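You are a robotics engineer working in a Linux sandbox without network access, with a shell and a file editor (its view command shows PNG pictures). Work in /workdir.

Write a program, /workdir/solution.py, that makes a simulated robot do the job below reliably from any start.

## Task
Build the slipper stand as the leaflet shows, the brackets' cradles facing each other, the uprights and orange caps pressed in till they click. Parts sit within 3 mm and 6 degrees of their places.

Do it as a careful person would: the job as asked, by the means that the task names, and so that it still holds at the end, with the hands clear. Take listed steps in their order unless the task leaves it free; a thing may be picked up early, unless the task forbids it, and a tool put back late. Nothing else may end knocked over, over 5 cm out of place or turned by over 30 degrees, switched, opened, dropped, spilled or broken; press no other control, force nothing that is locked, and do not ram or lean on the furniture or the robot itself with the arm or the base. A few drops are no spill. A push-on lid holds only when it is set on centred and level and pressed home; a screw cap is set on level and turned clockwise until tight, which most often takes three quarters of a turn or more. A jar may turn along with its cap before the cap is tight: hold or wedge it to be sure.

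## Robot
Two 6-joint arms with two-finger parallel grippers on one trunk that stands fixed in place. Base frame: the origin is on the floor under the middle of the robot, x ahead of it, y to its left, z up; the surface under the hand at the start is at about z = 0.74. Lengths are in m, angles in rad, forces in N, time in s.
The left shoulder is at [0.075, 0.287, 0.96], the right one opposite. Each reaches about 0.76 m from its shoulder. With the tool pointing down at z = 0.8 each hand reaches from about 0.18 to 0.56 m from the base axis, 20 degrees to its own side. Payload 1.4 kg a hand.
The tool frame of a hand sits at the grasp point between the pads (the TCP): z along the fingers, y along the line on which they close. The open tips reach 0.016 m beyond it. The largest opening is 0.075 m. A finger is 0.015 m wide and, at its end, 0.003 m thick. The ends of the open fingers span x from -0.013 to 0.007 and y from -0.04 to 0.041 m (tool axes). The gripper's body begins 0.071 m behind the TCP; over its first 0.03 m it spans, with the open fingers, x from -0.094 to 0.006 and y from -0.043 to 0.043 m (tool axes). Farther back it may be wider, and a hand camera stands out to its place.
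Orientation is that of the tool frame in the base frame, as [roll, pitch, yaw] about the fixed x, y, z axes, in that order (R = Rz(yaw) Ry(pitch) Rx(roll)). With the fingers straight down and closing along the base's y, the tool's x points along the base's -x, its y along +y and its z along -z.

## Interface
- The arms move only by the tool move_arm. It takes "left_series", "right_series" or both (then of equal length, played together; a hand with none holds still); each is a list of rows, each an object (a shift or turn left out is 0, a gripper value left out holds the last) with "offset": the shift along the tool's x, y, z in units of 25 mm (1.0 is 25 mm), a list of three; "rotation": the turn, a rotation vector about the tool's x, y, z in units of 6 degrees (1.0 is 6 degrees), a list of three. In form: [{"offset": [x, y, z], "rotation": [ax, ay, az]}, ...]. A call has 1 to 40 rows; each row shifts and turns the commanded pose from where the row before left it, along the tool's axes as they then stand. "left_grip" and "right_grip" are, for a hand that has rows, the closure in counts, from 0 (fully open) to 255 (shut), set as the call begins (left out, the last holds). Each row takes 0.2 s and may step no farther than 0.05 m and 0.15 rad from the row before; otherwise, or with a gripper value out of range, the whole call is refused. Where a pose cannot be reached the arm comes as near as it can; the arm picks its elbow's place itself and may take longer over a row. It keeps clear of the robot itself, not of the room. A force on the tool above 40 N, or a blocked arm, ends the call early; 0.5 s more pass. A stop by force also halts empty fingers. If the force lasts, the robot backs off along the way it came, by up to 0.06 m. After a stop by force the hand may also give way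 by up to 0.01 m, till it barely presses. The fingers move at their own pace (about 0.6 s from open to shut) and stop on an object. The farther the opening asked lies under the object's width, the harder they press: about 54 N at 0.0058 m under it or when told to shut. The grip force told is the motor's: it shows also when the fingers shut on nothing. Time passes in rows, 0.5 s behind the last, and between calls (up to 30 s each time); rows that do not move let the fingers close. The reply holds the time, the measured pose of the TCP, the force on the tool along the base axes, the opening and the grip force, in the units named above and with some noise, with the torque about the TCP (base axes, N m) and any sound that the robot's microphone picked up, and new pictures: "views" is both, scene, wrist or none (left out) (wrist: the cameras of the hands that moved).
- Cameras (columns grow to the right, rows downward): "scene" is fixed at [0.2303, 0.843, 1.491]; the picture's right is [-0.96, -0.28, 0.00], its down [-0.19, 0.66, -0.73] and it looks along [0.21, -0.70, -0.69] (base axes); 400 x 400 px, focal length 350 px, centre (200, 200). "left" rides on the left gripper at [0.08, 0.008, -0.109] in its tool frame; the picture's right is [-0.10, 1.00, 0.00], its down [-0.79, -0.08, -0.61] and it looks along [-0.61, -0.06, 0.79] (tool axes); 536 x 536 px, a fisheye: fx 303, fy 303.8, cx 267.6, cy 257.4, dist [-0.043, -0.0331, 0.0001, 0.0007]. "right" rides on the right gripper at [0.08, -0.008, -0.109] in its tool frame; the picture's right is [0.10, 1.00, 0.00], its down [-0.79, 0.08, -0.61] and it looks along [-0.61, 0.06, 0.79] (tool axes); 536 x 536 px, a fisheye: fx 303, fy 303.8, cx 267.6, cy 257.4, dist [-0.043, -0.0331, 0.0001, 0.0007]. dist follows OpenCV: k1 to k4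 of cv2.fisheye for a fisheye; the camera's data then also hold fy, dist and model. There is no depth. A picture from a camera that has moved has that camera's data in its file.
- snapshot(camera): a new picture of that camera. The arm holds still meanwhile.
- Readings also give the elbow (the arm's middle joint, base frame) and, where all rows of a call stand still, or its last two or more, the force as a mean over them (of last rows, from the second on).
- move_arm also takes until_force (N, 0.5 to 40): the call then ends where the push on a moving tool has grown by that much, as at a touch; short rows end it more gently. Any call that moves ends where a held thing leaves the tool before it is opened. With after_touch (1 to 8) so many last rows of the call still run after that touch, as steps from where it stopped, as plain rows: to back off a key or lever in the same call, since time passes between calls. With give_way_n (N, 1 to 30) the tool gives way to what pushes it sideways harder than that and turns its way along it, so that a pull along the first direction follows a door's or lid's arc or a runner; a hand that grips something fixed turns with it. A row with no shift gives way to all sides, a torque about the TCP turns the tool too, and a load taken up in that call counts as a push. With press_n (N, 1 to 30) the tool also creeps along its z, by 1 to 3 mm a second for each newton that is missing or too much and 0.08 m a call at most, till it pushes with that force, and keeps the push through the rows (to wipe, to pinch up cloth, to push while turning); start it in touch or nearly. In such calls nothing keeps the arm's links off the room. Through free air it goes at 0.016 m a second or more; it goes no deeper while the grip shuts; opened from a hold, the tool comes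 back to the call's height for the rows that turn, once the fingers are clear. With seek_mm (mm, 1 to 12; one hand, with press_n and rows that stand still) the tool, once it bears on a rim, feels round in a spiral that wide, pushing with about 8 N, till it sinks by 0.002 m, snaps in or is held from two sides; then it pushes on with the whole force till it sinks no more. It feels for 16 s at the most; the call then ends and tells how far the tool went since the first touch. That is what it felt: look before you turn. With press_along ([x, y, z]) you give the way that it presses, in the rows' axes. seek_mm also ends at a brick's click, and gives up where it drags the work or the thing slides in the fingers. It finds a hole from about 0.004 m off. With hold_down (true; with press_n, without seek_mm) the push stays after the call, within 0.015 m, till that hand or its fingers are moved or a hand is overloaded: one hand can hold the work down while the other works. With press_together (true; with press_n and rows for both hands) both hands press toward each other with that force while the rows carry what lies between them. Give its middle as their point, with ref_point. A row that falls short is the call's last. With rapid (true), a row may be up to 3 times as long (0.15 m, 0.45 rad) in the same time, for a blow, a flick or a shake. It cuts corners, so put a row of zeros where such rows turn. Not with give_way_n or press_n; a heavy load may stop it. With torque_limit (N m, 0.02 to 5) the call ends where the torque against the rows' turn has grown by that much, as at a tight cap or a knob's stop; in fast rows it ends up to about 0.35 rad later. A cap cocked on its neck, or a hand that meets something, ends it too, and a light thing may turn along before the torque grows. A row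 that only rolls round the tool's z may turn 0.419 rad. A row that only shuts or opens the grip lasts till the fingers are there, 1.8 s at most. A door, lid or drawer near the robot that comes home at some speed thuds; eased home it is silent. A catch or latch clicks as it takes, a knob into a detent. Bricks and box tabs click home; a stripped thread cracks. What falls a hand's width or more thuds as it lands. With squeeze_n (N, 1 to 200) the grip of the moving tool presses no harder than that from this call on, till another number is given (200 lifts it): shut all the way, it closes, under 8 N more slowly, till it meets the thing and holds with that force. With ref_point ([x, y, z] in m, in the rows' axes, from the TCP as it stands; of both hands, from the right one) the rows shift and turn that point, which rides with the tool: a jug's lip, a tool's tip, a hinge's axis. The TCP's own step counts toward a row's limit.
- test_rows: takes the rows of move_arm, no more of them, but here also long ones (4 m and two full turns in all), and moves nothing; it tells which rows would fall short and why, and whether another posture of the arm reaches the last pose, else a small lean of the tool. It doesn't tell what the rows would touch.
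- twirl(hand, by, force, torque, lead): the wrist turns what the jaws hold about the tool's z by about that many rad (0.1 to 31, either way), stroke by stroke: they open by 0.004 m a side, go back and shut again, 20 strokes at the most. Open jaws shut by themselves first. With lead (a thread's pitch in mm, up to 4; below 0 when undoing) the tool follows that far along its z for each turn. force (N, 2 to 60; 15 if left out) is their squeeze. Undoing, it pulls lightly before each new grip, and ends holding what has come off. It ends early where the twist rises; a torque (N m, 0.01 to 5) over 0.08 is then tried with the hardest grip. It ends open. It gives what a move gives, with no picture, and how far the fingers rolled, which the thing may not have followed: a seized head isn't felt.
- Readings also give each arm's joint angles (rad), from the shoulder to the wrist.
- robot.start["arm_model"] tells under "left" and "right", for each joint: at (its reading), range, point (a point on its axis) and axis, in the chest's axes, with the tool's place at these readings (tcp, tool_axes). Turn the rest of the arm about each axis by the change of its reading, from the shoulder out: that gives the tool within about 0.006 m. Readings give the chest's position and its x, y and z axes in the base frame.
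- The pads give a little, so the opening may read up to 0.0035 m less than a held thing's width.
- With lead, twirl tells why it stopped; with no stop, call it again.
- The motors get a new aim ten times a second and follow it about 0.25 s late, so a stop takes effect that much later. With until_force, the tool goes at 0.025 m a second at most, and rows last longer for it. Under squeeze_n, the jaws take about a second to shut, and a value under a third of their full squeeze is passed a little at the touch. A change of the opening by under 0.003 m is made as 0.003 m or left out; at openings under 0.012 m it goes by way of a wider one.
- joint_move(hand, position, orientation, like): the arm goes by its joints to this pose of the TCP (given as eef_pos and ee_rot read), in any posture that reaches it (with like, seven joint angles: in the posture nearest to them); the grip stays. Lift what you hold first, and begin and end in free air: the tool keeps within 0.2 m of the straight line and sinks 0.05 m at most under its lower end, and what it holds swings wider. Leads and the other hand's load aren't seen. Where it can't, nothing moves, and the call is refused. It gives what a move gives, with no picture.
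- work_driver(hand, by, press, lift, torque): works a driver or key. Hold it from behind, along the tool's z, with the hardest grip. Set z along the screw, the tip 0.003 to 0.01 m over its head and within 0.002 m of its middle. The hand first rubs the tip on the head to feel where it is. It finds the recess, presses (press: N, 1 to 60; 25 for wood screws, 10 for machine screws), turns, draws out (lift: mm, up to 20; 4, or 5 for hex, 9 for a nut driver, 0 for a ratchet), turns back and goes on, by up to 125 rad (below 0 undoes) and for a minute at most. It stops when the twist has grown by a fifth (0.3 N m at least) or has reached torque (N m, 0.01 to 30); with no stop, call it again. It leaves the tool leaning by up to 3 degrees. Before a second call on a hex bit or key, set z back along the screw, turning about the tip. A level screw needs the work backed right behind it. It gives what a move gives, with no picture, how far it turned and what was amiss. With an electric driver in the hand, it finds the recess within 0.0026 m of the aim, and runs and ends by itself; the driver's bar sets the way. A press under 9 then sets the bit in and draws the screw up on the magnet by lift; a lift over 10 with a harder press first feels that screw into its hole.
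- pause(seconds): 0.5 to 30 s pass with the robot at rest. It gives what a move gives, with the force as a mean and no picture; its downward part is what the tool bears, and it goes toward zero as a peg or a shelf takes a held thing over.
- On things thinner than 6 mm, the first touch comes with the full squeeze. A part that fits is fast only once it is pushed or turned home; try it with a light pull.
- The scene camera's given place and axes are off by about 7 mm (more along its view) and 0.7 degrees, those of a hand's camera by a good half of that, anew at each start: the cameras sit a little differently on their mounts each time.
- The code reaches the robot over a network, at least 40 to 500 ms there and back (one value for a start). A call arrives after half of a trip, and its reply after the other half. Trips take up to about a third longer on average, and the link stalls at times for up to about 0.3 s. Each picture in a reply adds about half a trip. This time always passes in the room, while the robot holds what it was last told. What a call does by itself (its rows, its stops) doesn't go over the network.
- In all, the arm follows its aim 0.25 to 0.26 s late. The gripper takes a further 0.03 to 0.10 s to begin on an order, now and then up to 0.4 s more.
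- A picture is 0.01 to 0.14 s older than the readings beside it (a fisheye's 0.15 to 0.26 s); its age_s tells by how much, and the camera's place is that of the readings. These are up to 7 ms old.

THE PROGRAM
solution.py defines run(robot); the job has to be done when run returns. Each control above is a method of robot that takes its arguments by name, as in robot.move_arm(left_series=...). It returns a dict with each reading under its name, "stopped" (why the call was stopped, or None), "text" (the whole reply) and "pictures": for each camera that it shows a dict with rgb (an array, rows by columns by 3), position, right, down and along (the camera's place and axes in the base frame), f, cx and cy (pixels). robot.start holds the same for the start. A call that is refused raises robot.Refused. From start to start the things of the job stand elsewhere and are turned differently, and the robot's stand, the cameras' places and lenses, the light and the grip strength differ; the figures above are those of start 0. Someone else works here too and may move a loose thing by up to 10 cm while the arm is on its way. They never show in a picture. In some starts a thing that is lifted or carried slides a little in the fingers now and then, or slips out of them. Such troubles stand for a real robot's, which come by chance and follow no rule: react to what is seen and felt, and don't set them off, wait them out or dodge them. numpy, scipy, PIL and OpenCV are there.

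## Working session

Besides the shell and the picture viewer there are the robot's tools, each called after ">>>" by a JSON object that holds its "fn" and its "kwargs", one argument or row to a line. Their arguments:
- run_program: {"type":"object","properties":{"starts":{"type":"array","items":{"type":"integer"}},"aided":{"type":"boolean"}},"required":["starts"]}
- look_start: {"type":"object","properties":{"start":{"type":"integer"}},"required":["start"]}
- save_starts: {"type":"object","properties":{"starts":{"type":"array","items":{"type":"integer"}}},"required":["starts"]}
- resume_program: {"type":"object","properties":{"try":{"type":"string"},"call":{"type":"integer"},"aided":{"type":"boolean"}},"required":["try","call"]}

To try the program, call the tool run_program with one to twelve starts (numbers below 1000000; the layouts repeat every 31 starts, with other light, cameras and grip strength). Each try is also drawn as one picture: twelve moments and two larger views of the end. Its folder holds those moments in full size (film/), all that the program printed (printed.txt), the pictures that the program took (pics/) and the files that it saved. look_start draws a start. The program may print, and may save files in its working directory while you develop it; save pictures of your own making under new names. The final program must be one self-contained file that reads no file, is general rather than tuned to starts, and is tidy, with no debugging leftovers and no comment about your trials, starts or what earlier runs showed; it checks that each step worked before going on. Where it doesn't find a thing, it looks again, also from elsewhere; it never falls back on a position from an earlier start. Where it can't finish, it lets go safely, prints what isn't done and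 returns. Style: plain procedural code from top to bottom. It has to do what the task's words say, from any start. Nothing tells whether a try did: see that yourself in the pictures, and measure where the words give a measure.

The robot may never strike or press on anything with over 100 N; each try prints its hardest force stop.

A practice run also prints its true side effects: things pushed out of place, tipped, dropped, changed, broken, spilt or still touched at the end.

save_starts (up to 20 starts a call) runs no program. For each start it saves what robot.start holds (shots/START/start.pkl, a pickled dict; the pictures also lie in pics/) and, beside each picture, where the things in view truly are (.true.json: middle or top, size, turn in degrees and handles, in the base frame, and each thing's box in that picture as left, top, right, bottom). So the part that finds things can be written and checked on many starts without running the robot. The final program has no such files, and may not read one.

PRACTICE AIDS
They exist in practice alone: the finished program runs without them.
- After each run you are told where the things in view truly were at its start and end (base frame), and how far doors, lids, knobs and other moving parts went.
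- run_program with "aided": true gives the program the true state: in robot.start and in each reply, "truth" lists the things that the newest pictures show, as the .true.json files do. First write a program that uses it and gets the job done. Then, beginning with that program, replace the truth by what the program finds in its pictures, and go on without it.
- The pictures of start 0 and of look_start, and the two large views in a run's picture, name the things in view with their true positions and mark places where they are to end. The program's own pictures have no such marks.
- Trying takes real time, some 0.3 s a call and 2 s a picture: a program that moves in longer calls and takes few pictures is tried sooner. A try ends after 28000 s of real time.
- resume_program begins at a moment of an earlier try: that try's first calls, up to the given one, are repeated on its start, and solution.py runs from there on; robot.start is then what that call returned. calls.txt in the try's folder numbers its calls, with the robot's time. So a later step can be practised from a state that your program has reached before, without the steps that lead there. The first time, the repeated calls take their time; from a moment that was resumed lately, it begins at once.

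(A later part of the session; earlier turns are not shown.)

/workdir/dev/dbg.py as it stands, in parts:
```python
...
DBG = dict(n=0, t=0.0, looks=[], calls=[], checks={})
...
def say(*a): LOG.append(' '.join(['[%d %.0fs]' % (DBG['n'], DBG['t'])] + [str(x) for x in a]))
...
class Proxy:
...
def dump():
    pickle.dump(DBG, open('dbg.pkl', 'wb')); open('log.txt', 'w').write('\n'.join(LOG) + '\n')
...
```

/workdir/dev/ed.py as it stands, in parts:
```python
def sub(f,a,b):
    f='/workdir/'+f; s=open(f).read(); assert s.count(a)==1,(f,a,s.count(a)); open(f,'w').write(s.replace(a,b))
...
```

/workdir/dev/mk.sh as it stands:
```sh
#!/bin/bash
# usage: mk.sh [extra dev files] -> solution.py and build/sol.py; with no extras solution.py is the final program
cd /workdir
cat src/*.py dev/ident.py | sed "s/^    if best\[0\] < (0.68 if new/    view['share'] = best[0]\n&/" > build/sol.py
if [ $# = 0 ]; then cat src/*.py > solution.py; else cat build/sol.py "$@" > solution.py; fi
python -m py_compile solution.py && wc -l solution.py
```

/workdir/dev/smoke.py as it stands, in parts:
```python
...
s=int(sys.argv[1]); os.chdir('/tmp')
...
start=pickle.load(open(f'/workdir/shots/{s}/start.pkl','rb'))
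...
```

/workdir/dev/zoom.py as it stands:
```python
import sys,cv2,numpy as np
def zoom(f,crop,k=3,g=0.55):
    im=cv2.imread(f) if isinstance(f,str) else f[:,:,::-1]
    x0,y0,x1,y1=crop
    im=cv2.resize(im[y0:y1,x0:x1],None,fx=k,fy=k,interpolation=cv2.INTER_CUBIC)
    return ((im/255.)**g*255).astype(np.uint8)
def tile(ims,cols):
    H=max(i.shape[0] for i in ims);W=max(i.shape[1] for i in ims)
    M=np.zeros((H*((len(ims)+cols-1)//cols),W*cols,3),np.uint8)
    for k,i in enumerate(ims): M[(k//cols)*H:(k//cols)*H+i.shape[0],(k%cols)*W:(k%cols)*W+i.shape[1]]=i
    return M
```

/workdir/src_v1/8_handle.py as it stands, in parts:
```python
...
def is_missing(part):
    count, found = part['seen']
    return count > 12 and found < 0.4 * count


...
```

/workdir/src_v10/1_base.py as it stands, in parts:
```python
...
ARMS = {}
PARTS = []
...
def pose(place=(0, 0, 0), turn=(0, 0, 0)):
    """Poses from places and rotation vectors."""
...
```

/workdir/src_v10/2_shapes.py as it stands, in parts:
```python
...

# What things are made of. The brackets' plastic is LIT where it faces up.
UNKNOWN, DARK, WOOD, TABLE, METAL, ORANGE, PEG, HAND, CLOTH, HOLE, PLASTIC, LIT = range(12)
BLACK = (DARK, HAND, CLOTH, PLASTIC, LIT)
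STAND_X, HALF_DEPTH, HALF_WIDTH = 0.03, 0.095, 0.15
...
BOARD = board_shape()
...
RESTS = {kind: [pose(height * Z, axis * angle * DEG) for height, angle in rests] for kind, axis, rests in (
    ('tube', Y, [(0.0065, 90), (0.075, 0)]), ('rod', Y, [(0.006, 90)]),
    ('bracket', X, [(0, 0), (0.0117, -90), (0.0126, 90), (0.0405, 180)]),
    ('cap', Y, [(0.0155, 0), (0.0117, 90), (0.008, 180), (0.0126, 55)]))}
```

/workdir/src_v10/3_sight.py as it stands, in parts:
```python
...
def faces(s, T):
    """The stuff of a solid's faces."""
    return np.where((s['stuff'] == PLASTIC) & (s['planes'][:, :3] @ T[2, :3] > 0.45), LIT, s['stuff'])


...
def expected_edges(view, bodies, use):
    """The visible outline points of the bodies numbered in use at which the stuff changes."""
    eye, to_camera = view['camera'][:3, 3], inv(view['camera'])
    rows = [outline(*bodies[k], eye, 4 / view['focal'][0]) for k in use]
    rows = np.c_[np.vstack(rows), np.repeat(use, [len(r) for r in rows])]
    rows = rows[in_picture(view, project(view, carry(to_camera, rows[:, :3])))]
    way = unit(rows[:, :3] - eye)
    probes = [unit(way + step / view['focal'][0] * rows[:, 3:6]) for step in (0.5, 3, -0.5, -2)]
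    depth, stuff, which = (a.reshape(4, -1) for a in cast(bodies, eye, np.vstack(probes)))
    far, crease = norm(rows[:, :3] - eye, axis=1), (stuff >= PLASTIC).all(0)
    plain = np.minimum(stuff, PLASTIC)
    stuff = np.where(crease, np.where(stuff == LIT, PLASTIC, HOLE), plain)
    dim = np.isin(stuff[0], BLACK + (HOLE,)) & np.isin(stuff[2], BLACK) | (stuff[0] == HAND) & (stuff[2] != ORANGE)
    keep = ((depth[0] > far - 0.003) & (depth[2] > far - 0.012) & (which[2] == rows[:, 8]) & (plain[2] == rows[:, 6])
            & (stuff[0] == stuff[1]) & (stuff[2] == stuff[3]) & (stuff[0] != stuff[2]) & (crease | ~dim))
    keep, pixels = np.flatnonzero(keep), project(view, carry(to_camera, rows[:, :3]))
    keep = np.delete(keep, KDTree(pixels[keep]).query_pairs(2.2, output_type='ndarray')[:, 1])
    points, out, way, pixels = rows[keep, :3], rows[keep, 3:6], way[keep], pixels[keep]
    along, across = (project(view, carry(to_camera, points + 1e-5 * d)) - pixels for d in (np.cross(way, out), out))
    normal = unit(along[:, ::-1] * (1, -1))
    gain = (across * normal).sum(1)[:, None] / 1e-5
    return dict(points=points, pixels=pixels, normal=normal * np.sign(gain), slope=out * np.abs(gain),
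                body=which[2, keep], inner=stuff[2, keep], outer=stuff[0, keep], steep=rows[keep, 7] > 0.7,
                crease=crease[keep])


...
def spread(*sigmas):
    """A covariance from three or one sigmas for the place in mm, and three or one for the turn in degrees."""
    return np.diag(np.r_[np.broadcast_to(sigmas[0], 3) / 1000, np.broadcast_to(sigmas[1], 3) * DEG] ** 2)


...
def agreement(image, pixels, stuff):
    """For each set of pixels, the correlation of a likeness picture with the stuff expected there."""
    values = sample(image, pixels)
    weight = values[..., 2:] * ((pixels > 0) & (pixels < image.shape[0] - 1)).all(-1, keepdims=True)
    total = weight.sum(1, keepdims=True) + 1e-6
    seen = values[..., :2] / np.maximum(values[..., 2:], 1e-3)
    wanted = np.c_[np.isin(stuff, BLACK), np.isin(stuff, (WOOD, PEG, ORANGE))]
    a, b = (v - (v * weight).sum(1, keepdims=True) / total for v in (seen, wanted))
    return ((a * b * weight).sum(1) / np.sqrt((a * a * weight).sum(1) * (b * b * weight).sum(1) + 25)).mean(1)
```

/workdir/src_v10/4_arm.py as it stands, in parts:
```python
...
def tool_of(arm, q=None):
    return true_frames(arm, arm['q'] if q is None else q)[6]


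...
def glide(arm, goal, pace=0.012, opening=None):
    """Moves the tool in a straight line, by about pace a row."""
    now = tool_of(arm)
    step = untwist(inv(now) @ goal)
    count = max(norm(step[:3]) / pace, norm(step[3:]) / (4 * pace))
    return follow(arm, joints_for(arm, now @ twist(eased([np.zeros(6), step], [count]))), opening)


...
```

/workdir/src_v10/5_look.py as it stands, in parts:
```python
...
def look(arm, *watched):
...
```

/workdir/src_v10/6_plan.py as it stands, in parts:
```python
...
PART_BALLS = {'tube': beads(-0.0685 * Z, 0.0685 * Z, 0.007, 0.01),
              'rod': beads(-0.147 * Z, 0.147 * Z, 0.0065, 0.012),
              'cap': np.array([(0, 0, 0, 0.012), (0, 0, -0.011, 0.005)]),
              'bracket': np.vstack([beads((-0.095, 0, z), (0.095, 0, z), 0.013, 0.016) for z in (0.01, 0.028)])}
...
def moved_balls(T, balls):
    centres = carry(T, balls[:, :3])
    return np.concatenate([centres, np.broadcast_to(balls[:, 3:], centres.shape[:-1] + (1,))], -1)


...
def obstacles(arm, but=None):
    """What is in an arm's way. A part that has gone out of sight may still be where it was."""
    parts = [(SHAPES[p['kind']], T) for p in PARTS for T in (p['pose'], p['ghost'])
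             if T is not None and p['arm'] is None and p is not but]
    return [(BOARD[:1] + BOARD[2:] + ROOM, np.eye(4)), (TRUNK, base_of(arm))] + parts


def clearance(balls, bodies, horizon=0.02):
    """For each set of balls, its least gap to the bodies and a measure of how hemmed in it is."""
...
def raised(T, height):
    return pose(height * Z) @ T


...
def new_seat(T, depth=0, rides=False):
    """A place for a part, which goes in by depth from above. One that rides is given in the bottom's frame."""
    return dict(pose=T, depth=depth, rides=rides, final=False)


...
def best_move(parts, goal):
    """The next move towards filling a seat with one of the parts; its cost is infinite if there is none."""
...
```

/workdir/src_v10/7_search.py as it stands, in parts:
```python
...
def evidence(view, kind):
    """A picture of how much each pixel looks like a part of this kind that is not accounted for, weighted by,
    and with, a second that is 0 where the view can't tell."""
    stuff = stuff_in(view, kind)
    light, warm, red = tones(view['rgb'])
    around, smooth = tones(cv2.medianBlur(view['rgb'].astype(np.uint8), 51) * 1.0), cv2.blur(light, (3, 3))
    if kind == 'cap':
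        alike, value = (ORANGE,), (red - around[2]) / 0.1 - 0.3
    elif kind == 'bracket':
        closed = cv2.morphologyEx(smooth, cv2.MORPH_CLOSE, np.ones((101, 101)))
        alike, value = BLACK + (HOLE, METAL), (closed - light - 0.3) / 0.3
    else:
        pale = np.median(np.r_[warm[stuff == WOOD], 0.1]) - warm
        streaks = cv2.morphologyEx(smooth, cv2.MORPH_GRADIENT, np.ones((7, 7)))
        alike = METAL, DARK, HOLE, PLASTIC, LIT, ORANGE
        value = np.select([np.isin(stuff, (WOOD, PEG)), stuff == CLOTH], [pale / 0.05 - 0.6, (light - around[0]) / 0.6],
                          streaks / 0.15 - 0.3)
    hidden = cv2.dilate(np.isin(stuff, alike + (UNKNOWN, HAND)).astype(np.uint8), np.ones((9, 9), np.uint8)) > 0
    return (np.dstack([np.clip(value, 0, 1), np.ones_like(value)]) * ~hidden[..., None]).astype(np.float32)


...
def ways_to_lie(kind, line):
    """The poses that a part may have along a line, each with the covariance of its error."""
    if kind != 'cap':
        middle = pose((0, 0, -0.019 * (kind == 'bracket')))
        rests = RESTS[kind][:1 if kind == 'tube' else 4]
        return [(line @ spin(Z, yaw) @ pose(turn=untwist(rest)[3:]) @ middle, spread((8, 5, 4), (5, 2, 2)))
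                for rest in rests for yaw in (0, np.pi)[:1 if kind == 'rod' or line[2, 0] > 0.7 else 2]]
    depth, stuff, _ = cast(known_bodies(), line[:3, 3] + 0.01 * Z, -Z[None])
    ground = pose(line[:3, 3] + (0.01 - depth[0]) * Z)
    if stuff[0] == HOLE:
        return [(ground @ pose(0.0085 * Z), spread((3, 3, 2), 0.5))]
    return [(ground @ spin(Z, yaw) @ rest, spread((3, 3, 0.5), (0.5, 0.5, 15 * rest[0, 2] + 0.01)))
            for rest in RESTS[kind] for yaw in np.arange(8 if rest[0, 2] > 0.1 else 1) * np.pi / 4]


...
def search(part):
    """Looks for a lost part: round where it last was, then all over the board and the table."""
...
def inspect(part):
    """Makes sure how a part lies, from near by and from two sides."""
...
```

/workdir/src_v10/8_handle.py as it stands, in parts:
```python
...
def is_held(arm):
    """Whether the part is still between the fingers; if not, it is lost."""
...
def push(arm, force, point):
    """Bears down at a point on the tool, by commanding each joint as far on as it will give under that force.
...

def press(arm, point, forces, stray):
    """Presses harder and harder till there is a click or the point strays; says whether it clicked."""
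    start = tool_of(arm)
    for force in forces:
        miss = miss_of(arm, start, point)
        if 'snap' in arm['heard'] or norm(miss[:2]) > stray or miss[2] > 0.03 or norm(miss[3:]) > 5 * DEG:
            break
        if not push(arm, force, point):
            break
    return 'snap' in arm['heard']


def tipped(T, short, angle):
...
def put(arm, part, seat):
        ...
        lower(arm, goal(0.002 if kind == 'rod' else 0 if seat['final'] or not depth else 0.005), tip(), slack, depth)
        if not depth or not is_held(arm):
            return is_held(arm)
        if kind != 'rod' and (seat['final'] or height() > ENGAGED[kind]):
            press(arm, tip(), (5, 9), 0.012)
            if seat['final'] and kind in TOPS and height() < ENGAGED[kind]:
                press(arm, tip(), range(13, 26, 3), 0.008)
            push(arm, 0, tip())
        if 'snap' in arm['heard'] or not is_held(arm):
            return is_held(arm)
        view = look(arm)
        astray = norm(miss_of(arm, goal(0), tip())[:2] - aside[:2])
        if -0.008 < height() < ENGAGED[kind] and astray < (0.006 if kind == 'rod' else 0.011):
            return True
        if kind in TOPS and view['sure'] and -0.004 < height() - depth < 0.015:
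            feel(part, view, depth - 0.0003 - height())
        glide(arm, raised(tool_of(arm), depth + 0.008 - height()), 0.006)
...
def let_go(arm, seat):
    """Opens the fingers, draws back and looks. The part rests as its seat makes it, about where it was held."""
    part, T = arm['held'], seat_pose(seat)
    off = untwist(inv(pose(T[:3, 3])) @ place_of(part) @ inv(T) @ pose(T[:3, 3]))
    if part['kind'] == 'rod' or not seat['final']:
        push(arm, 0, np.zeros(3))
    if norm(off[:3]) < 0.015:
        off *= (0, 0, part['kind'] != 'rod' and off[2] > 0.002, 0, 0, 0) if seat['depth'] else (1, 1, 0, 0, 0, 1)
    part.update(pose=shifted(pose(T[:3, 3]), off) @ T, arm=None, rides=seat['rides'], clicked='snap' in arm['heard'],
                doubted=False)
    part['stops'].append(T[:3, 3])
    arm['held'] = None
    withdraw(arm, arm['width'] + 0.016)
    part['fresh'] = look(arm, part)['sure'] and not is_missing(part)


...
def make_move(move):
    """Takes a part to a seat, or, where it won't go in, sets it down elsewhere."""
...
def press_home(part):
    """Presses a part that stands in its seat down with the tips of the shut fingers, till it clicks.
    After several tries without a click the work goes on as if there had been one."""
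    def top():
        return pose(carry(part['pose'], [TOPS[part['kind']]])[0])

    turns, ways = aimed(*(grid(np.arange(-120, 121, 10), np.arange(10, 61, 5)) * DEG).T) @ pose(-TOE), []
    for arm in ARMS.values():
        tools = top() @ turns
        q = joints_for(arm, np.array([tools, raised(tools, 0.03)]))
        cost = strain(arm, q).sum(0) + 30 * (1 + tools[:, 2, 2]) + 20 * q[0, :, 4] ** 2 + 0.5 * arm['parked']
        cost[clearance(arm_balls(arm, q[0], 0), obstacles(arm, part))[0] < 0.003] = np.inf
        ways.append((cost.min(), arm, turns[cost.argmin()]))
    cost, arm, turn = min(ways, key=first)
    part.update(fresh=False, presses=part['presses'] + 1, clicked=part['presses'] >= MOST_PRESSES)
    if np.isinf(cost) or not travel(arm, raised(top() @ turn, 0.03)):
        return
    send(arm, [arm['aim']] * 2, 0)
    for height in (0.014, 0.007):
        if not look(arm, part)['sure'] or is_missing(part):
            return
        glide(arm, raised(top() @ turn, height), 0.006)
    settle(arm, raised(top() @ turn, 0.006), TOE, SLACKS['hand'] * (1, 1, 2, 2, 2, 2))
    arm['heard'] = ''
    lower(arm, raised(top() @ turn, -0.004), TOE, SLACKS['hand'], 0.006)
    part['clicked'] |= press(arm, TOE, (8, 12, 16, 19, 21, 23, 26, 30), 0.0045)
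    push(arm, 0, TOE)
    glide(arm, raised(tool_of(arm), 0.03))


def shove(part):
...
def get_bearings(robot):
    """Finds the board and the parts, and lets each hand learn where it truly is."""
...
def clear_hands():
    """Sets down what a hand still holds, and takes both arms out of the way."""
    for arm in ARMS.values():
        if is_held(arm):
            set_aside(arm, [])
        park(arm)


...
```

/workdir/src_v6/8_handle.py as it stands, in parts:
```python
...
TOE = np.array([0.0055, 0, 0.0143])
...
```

```bash
cd /workdir/dev && sed -n 408,432p ../runs/023_start1027/log.txt | cut -c1-250; grep -h "heard" ../runs/02[0-3]_*/log.txt | sed 's/.*heard/heard/' | sort | uniq -c | sort -rn | head
```

```text
[567 1078s]   travel right True 10s miss [ 4.2  0.6 -2.3] q [46 43 49 50  1 -1] w 0.0218
[568 1078s] look right True 0.95 jump [ 1.5 -0.2 -2.7] stand [-0.1  0.3 -0. ] | cap14 20/31 [-0.2 -0.2 -0.2  0.   0.  -0. ]
[570 1080s] look right True 0.94 jump [ 0.3  0.3 -0.2] stand [-0.   0.1 -0. ] | cap14 23/29 [ 0.1  0.1  0.1 -0.  -0.   0. ]
[573 1084s]   settle [ 2.5  0.7  4.8  0.3 -0.7 -0.3] -> [0.6 0.5 3.1 0.6 0.4 0.6] n 3 None
[579 1089s]   lower (-1.0 -1.4 -12.5) (-0.1 0.4 -7.0) (0.8 0.4 -4.5) (0.5 0.1 -1.8) (0.1 0.1 -1.7) (-0.4 -0.3 -1.7) end [-0.4 -0.3 -1.7  0.6  0.6  0.6] F [-2.  -2.4  2.7]
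[580 1090s]   push 5 moved [ 0.3  0.5  0.5 -0.  -0.2  0.2] F [-1.6 -0.7  8.1] w 0.0218
[581 1091s]   push 9 moved [ 0.3  0.   0.2  0.  -0.1 -0. ] F [ 0.3  0.6 14.5] w 0.0218
[581 1091s] PRESS False
[582 1093s]   push 13 moved [-0.7 -1.6 -0.8 -0.3  0.2  0. ] F [ 0.1  0.1 18. ] w 0.0218
[583 1094s]   push 16 moved [-1.6 -0.9 -2.  -0.3  0.2  0. ] F [-0.2  0.6 19.5] w 0.0218
[584 1095s] TEXT move_arm heard: snap
[584 1095s]   push 19 moved [-0.6  0.4 -1.6 -0.1  0.2 -0. ] F [-1.7 -1.9 21.3] w 0.0218
[584 1095s] PRESS True
[585 1096s]   push 0 moved [ 1.7  2.3  2.5  1.  -0.4 -0.2] F [1.7 1.4 2.3] w 0.0218
[585 1096s] PUT True
[586 1098s] TEXT move_arm heard: pop
[588 1100s] look right True 0.97 jump [0.4 0.1 0.3] stand [-0.1  0.   0. ] | cap14 24/24 [ 0.2  0.2  0.7  0.  -0.   0. ]
[588 1100s] MOVED cap14 clicked fresh
[588 1100s] PLAN cap12 right cost 12.1 grasp [ -8   1  10  11 130  -5] to [ 123 -149  201    0    0   30] final cpu 0
[588 1100s] CHECKPOINT move19
[590 1112s]   travel right True 12s miss [2.2 3.6 8.2] q [ -7  15 146 -27   3   1] w 0.0409
[591 1112s] look right True 0.75 jump [-0.8  1.7  0.3] stand [ 0.  -0.1 -0. ] | cap12 22/22 [ 0.2 -0.   0.   0.  -0.  -0. ]
[593 1115s] look right True 0.76 jump [ 1.6 -0.6 -0.2] stand [-0.1 -0.2  0. ] | cap12 17/19 [ 0.7  0.1  0.1  0.  -0.  -0. ]
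[594 1117s]   settle [-2.   0.5 -1.  -0.2  0.   0. ] -> [-2.   0.5 -1.  -0.2  0.   0. ] n 0 None
[596 1119s]   settle [ 0.5  0.1 -6.4 -0.2  0.   0. ] -> [-1.   0.3 -0.4 -0.2  0.2  0. ] n 2 None
    318 heard: snap
      1 heard: thud
      1 heard: snap / stopped in row 2 (right hand): the arm was blocked (hand on something outside); the commanded pose is now the measured one
      1 heard: pop
```

```bash
cd /workdir/dev && cat ident.py; cat util.py | head -60; grep -c "INSPECT cap" ../runs/0{16,17,18,19,20,21,22,23}_*/log.txt 2>/dev/null | grep -v ":0" | tr '\n' ' ' | sed 's#../runs/##g; s#/log.txt##g'
```

```text
DEBUG = []
def six_(T): return np.r_[T[:3, 3] * 1000, T[:3, 2] * 10, T[:3, 1] * 10].round().astype(int).tolist()
_identify0, _tried0, _seen0 = identify, tried, []
def tried(part, T, pivot, doubt, views, reaches):
    r = _tried0(part, T, pivot, doubt, views, reaches)
    if reaches == (4, 3, 2.5): _seen0.append((six_(r[1]), round(float(r[0]), 1)))
    return r
def identify(part, line, views):
    _seen0.clear(); r = _identify0(part, line, views)
    DEBUG.append(sorted(_seen0, key=lambda r: -r[1]) or [(six_(line), 0)])
    return r
import sys,pickle,types,time,json,glob; sys.path.insert(0,'/workdir/build'); sys.path.insert(0,'/workdir/dev')
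import sol
from sol import *
from zoom import zoom,tile
np.set_printoptions(precision=1,suppress=True,linewidth=200)
def truth(s):
    D={}
    for f in glob.glob(f'/workdir/shots/{s}/pics/*.true.json'):
        j=json.load(open(f)); L=j if isinstance(j,list) else j.get('things',j)
        for t in L: D[t['name'],tuple(t['centre'])]=t
    L=list(D.values())
    r=min((t for t in L if t['name']=='shelf rod'),key=lambda t:t['centre'][1])
    return np.array(r['centre'])-[0,0.221,0.016],L
def overlay(view,bodies,use=None,k=2,g=0.7,found=True):
    im=cv2.resize(view['rgb'][:,:,::-1].astype(np.uint8),None,fx=k,fy=k,interpolation=cv2.INTER_CUBIC)
    im=((im/255.)**g*255).astype(np.uint8)
    E=expected_edges(view,bodies,use if use is not None else list(range(len(bodies))))
    off,w,*_=find_edges(view,E,2.5)
    for u,o,ww in zip(E['pixels'],off,w):
        cv2.circle(im,tuple((((u+0.5)*k-0.5)*16).astype(int)),int(16*0.45*k),(0,255,0) if ww>0 and abs(o)<1 else (255,0,255),-1,cv2.LINE_AA,4)
    return im
def six(T): return untwist(T)*np.r_[[1000]*3,[1/DEG]*3]
016_start0:4 017_start1:4 017_start12:4 017_start2:4 017_start26:4 017_start4:4 018_start14:5 018_start18:4 018_start22:4 018_start28:4 018_start29:17 018_start30:17 018_start9:5 020_start14:4 020_start15:6 020_start23:5 020_start25:4 020_start29:4 020_start6:5 021_start10:4 021_start17:4 021_start20:4 021_start21:5 021_start24:4 021_start3:7 021_start30:4 021_start7:4 022_start1001:5 022_start1002:4 022_start1003:18 022_start1004:5 022_start1005:4 022_start1006:7 022_start1007:4 022_start1008:4 022_start1009:4 022_start1010:4 022_start1011:4 022_start1012:4 023_start1003:4 023_start1013:4 023_start1014:5 023_start1015:4 023_start1016:4 023_start1017:4 023_start1018:4 023_start1019:4 023_start1020:10 023_start1021:4 023_start1022:6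 023_start1027:4 
```

```bash
cd /workdir/dev && python - <<'E'
from ed import sub
sub('src/8_handle.py',"""def press(arm, point, forces, stray):""","""def has_clicked(arm):
    \"\"\"Whether the arm heard a part snap home, and not pop out again.\"\"\"
    return arm['heard'].rfind('snap') > arm['heard'].rfind('pop')


def press(arm, point, forces, stray):""")
sub('src/8_handle.py',"if 'snap' in arm['heard'] or norm(miss[:2]) > stray","if has_clicked(arm) or norm(miss[:2]) > stray")
sub('src/8_handle.py',"""            break
    return 'snap' in arm['heard']
""","""            break
""")
sub('src/8_handle.py',"till there is a click or the point strays; says whether it clicked.","till there is a click or the point strays.")
sub('src/8_handle.py',"if 'snap' in arm['heard'] or not is_held(arm):","if has_clicked(arm) or not is_held(arm):")
sub('src/8_handle.py',"""arm=None, rides=seat['rides'], clicked='snap' in arm['heard'],
                doubted=False)""","""arm=None, rides=seat['rides'], doubted=False)""")
sub('src/8_handle.py',"""    part['fresh'] = look(arm, part)['sure'] and not is_missing(part)
""","""    part['clicked'] = has_clicked(arm)
    part['fresh'] = look(arm, part)['sure'] and not is_missing(part)
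""")
sub('src/8_handle.py',"""    part['clicked'] |= press(arm, TOE, (8, 12, 16, 19, 21, 23, 26, 30), 0.0045)
    push(arm, 0, TOE)
    glide(arm, raised(tool_of(arm), 0.03))
""","""    press(arm, TOE, (8, 12, 16, 19, 21, 23, 26, 30), 0.0045)
    push(arm, 0, TOE)
    glide(arm, raised(tool_of(arm), 0.03))
    part['clicked'] |= has_clicked(arm)
""")
E
grep -n "snap'" ../src/*.py; ./mk.sh dev/dbg.py dev/log.py dev/y1.py
cat > capset.py <<'E'
# collects the cap INSPECTs of runs into /workdir/v/capset.pkl
from rv import *
import re
out=[]
for run in sorted(glob.glob('/workdir/runs/0[12]*_start*')):
    name=os.path.basename(run)
    if int(name[:3])<16 or not os.path.exists(run+'/log.txt'): continue
    L=open(run+'/log.txt').read().split('\n'); looks=[]
    for l in L:
        m=re.match(r'\[(\d+) \d+s\] (.*)',l)
        if not m: continue
        n,t=int(m[1]),m[2]
        if t.startswith(('PLAN','INSPECT','SEARCH','MOVED','PRESS_HOME','SHOVE')) and not t.startswith('INSPECT cap'): looks=[]
        if t.startswith('look') and 'True' in t: looks.append(n)
        if t.startswith('INSPECT cap'):
            num=int(re.match(r'INSPECT cap(\d+)',t)[1]); tr=re.search(r'@\[(.*?)\] y(\S+) t(\S+)',t)
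            best=re.search(r'\(\[(.*?)\], (\S+?)\)',t)
            if looks: out.append(dict(run=name,num=num,looks=looks[-2:],truth=tr and ([int(x) for x in tr[1].split()],tr[2],tr[3]),best=[int(x) for x in best[1].split(',')],score=float(best[2])))
            looks=[]
pickle.dump(out,open('/workdir/v/capset.pkl','wb'))
print(len(out))
for o in out:
    if o['best'][5]!=10 or o['score']<15: print(o['run'],o['num'],o['looks'],o['best'][:6],o['score'],o['truth'])
E
python capset.py
```

```text
../src/8_handle.py:87:    return arm['heard'].rfind('snap') > arm['heard'].rfind('pop')
2051 solution.pyTraceback (most recent call last):
  File "/workdir/dev/capset.py", line 18, in <module>
    if looks: out.append(dict(run=name,num=num,looks=looks[-2:],truth=tr and ([int(x) for x in tr[1].split()],tr[2],tr[3]),best=[int(x) for x in best[1].split(',')],score=float(best[2])))
                                                                                                                                                                           ~~~~~^^^^^^^^^
ValueError: could not convert string to float: '(31.0'
```

```bash
cd /workdir/dev && sed -i "s/score=float(best\[2\])/score=float(best[2].strip('('))/" capset.py && python capset.py
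```

```text
268
016_start0 15 [643, 645] [-76, -245, 8, 0, 0, -10] 8.7 ([-77, -245, 12], '58.0', '180')
016_start0 14 [721, 723] [-144, -296, 8, 0, 0, -10] 16.4 ([-143, -296, 12], '-152.0', '180')
017_start26 14 [498, 500] [36, -513, 1, 0, 8, 6] 15.4 ([36, -515, -1], '-164.0', '55')
018_start14 15 [461, 463] [-66, -515, 1, 1, 8, 6] 11.6 ([-67, -516, -1], '-82.0', '55')
018_start14 14 [601, 603] [-73, -146, 201, 0, 0, 10] 0.0 None
018_start14 14 [609, 611] [-114, -369, 12, 4, 9, 0] 10.0 ([-114, -372, 12], '-11.0', '93')
018_start18 13 [665, 667] [-145, -315, 12, -5, -9, 0] 14.6 ([-143, -312, 12], '149.0', '93')
018_start22 15 [677, 679] [-147, -395, 8, 0, 0, -10] 13.9 ([-147, -394, 12], '-124.0', '180')
018_start28 15 [447, 449] [-125, -225, 20, 0, 0, 10] 14.3 ([-125, -225, 16], '-90.0', '0')
018_start28 13 [560, 562] [0, -432, 15, 0, 0, 10] 7.5 ([0, -431, 12], '85.0', '0')
018_start29 12 [518, 520] [-67, -150, 201, 0, 0, 10] 0.0 None
018_start29 12 [650, 652] [-99, -269, 12, -4, 9, 0] 13.8 ([-98, -271, 12], '29.0', '93')
018_start29 12 [654, 656] [-99, -269, 12, -4, 9, 0] 9.6 ([-98, -271, 12], '29.0', '93')
018_start29 12 [658, 660] [-100, -268, 12, -4, 9, 0] 20.3 ([-98, -271, 12], '29.0', '93')
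018_start29 12 [662, 664] [-99, -268, 12, -4, 9, 0] 19.1 ([-98, -271, 12], '29.0', '93')
018_start29 12 [666, 668] [-99, -268, 12, -4, 9, 0] 19.5 ([-98, -271, 12], '29.0', '93')
018_start29 12 [670, 673] [-99, -268, 12, -4, 9, 0] 19.5 ([-98, -271, 12], '29.0', '93')
018_start29 12 [675, 678] [-99, -268, 12, -4, 9, 0] 20.5 ([-98, -271, 12], '29.0', '93')
018_start29 12 [680, 682] [-100, -269, 12, -4, 9, 0] 8.9 ([-98, -271, 12], '29.0', '93')
018_start29 12 [684, 686] [-99, -268, 12, -4, 9, 0] 13.0 ([-98, -271, 12], '29.0', '93')
018_start29 12 [688, 690] [-99, -268, 12, -4, 9, 0] 17.5 ([-98, -271, 12], '29.0', '93')
018_start29 12 [693, 695] [-99, -268, 12, -4, 9, 0] 20.8 ([-98, -271, 12], '29.0', '93')
018_start29 12 [697, 700] [-99, -269, 12, -5, 9, 0] 16.5 ([-98, -271, 12], '29.0', '93')
018_start29 12 [703, 705] [-66, -149, 201, 0, 0, 10] 0.0 None
018_start30 15 [678, 680] [-116, -381, 12, -8, 6, 0] 10.8 ([-112, -382, 12], '47.0', '93')
018_start30 15 [682, 684] [-115, -381, 12, -8, 6, 0] 14.7 ([-112, -382, 12], '47.0', '93')
018_start30 15 [686, 688] [-65, -148, 201, 0, 0, 10] 0.0 None
018_start30 15 [694, 696] [-115, -381, 12, -8, 6, 0] 15.5 ([-112, -382, 12], '47.0', '93')
018_start30 15 [698, 700] [-116, -381, 12, -8, 6, 0] 12.7 ([-112, -382, 12], '47.0', '93')
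018_start30 15 [702, 704] [-115, -380, 12, -8, 6, 0] 9.9 ([-112, -382, 12], '47.0', '93')
018_start30 15 [706, 708] [-115, -381, 12, -8, 6, 0] 25.0 ([-112, -382, 12], '47.0', '93')
018_start30 15 [710, 712] [-115, -380, 12, -8, 6, 0] 14.2 ([-112, -382, 12], '47.0', '93')
018_start30 15 [714, 716] [-115, -380, 12, -8, 6, 0] 8.0 ([-112, -382, 12], '47.0', '93')
018_start30 15 [718, 720] [-66, -149, 201, 0, 0, 10] 0.0 None
018_start30 15 [726, 728] [-115, -381, 12, -8, 6, 0] 20.0 ([-112, -382, 12], '47.0', '93')
018_start30 15 [730, 732] [-65, -149, 201, 0, 0, 10] 0.0 None
018_start30 15 [738, 740] [-115, -380, 12, -8, 6, 0] 13.0 ([-112, -382, 12], '47.0', '93')
018_start30 15 [742, 744] [-115, -381, 12, -8, 6, 0] 19.7 ([-112, -382, 12], '47.0', '93')
018_start9 14 [633] [-65, -149, 201, 0, 0, 10] 0.0 None
018_start9 14 [639] [-139, -251, 12, -3, 10, 0] 9.7 ([-138, -253, 12], '21.0', '93')
020_start14 15 [511, 513] [-67, -516, 1, 1, 8, 6] 9.1 ([-67, -516, -1], '-82.0', '55')
020_start14 14 [596, 598] [-114, -370, 12, 3, 10, 0] 14.2 ([-114, -372, 12], '-11.0', '93')
020_start15 13 [603, 605] [-66, -148, 201, 0, 0, 10] 0.0 ([11, -332, 12], '120.0', '93')
020_start15 13 [607, 609] [9, -334, 12, -9, -4, 0] 6.9 ([11, -332, 12], '120.0', '93')
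020_start23 15 [682, 684] [69, -354, 12, 4, 9, 0] 13.2 ([68, -357, 12], '151.0', '93')
021_start21 13 [430, 432] [-69, -146, 201, 0, 0, 10] 0.0 None
021_start21 13 [567, 569] [-61, -431, 16, 0, 0, 10] 10.4 ([-61, -431, 12], '-81.0', '0')
021_start3 12 [450, 452] [-68, -149, 201, 0, 0, 10] 0.0 ([-11, -261, 12], '-15.0', '93')
021_start3 13 [454, 456] [-68, -149, 201, 0, 0, 10] 0.0 None
021_start3 13 [505, 507] [-11, -290, 13, 2, 8, 6] 9.2 ([-11, -292, 11], '15.0', '55')
021_start3 12 [592, 594] [-68, -149, 201, 0, 0, 10] 0.0 None
021_start3 12 [600, 602] [-10, -258, 12, 3, 10, 0] 15.5 ([-11, -261, 12], '-15.0', '93')
021_start30 13 [489, 491] [-30, -348, 15, 0, 0, 10] 8.1 ([-30, -347, 12], '-112.0', '0')
021_start30 15 [568, 570] [-115, -380, 12, -8, 6, 0] 11.9 ([-112, -382, 12], '47.0', '93')
022_start1001 13 [601] [-140, -249, 12, -3, 9, 0] 6.4 None
022_start1001 13 [632, 634] [-63, -381, 12, -1, 10, 0] 14.4 None
022_start1003 15 [451, 453] [-68, -147, 201, 0, 0, 10] 0.0 None
022_start1003 12 [558, 561] [122, -149, 202, 0, 0, 10] 13.8 None
022_start1003 12 [581, 584] [121, -149, 203, 0, 0, 10] 14.0 None
022_start1003 12 [620, 624] [122, -149, 202, 0, 0, 10] 10.3 None
022_start1004 15 [604, 606] [-66, -149, 201, 0, 0, 10] 0.0 None
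022_start1006 15 [569, 571] [-66, -514, 1, 1, 8, 6] 17.7 None
022_start1006 12 [633, 635] [-72, -148, 201, 0, 0, 10] 0.0 None
022_start1006 14 [641, 643] [-115, -370, 12, 3, 10, 0] 12.4 None
022_start1006 12 [695, 697] [-70, -148, 201, 0, 0, 10] 0.0 None
022_start1006 12 [699, 701] [-5, -393, 12, 10, -1, 0] 15.1 None
022_start1009 14 [491, 493] [-51, -416, 15, 0, 0, 10] 13.7 None
022_start1010 13 [755, 757] [-145, -315, 12, -5, -9, 0] 14.1 None
023_start1014 15 [663, 665] [-146, -395, 8, 0, 0, -10] 9.9 None
023_start1015 14 [576, 578] [-79, -432, 15, 0, 0, 10] 9.0 None
023_start1018 14 [492, 494] [37, -513, 1, 0, 8, 6] 13.6 None
023_start1019 13 [576, 578] [-27, -431, 15, 0, 0, 10] 7.5 None
023_start1020 14 [444, 446] [-66, -150, 201, 0, 0, 10] 0.0 None
023_start1020 14 [590, 592] [-66, -148, 201, 0, 0, 10] 0.0 None
023_start1020 14 [598, 600] [-66, -148, 201, 0, 0, 10] 0.0 None
023_start1020 14 [607, 609] [-66, -148, 201, 0, 0, 10] 0.0 None
023_start1020 14 [616, 618] [-66, -148, 201, 0, 0, 10] 0.0 None
023_start1020 14 [624, 626] [16, -372, 12, 1, 8, 6] 7.8 None
023_start1020 14 [685, 687] [-65, -149, 201, 0, 0, 10] 0.0 None
023_start1022 15 [546, 548] [-68, -152, 201, 0, 0, 10] 0.0 None
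023_start1022 15 [554, 556] [-66, -390, 13, -5, -6, 6] 12.5 None
023_start1022 14 [589, 591] [-116, -381, 12, -8, 6, 0] 18.4 None
```

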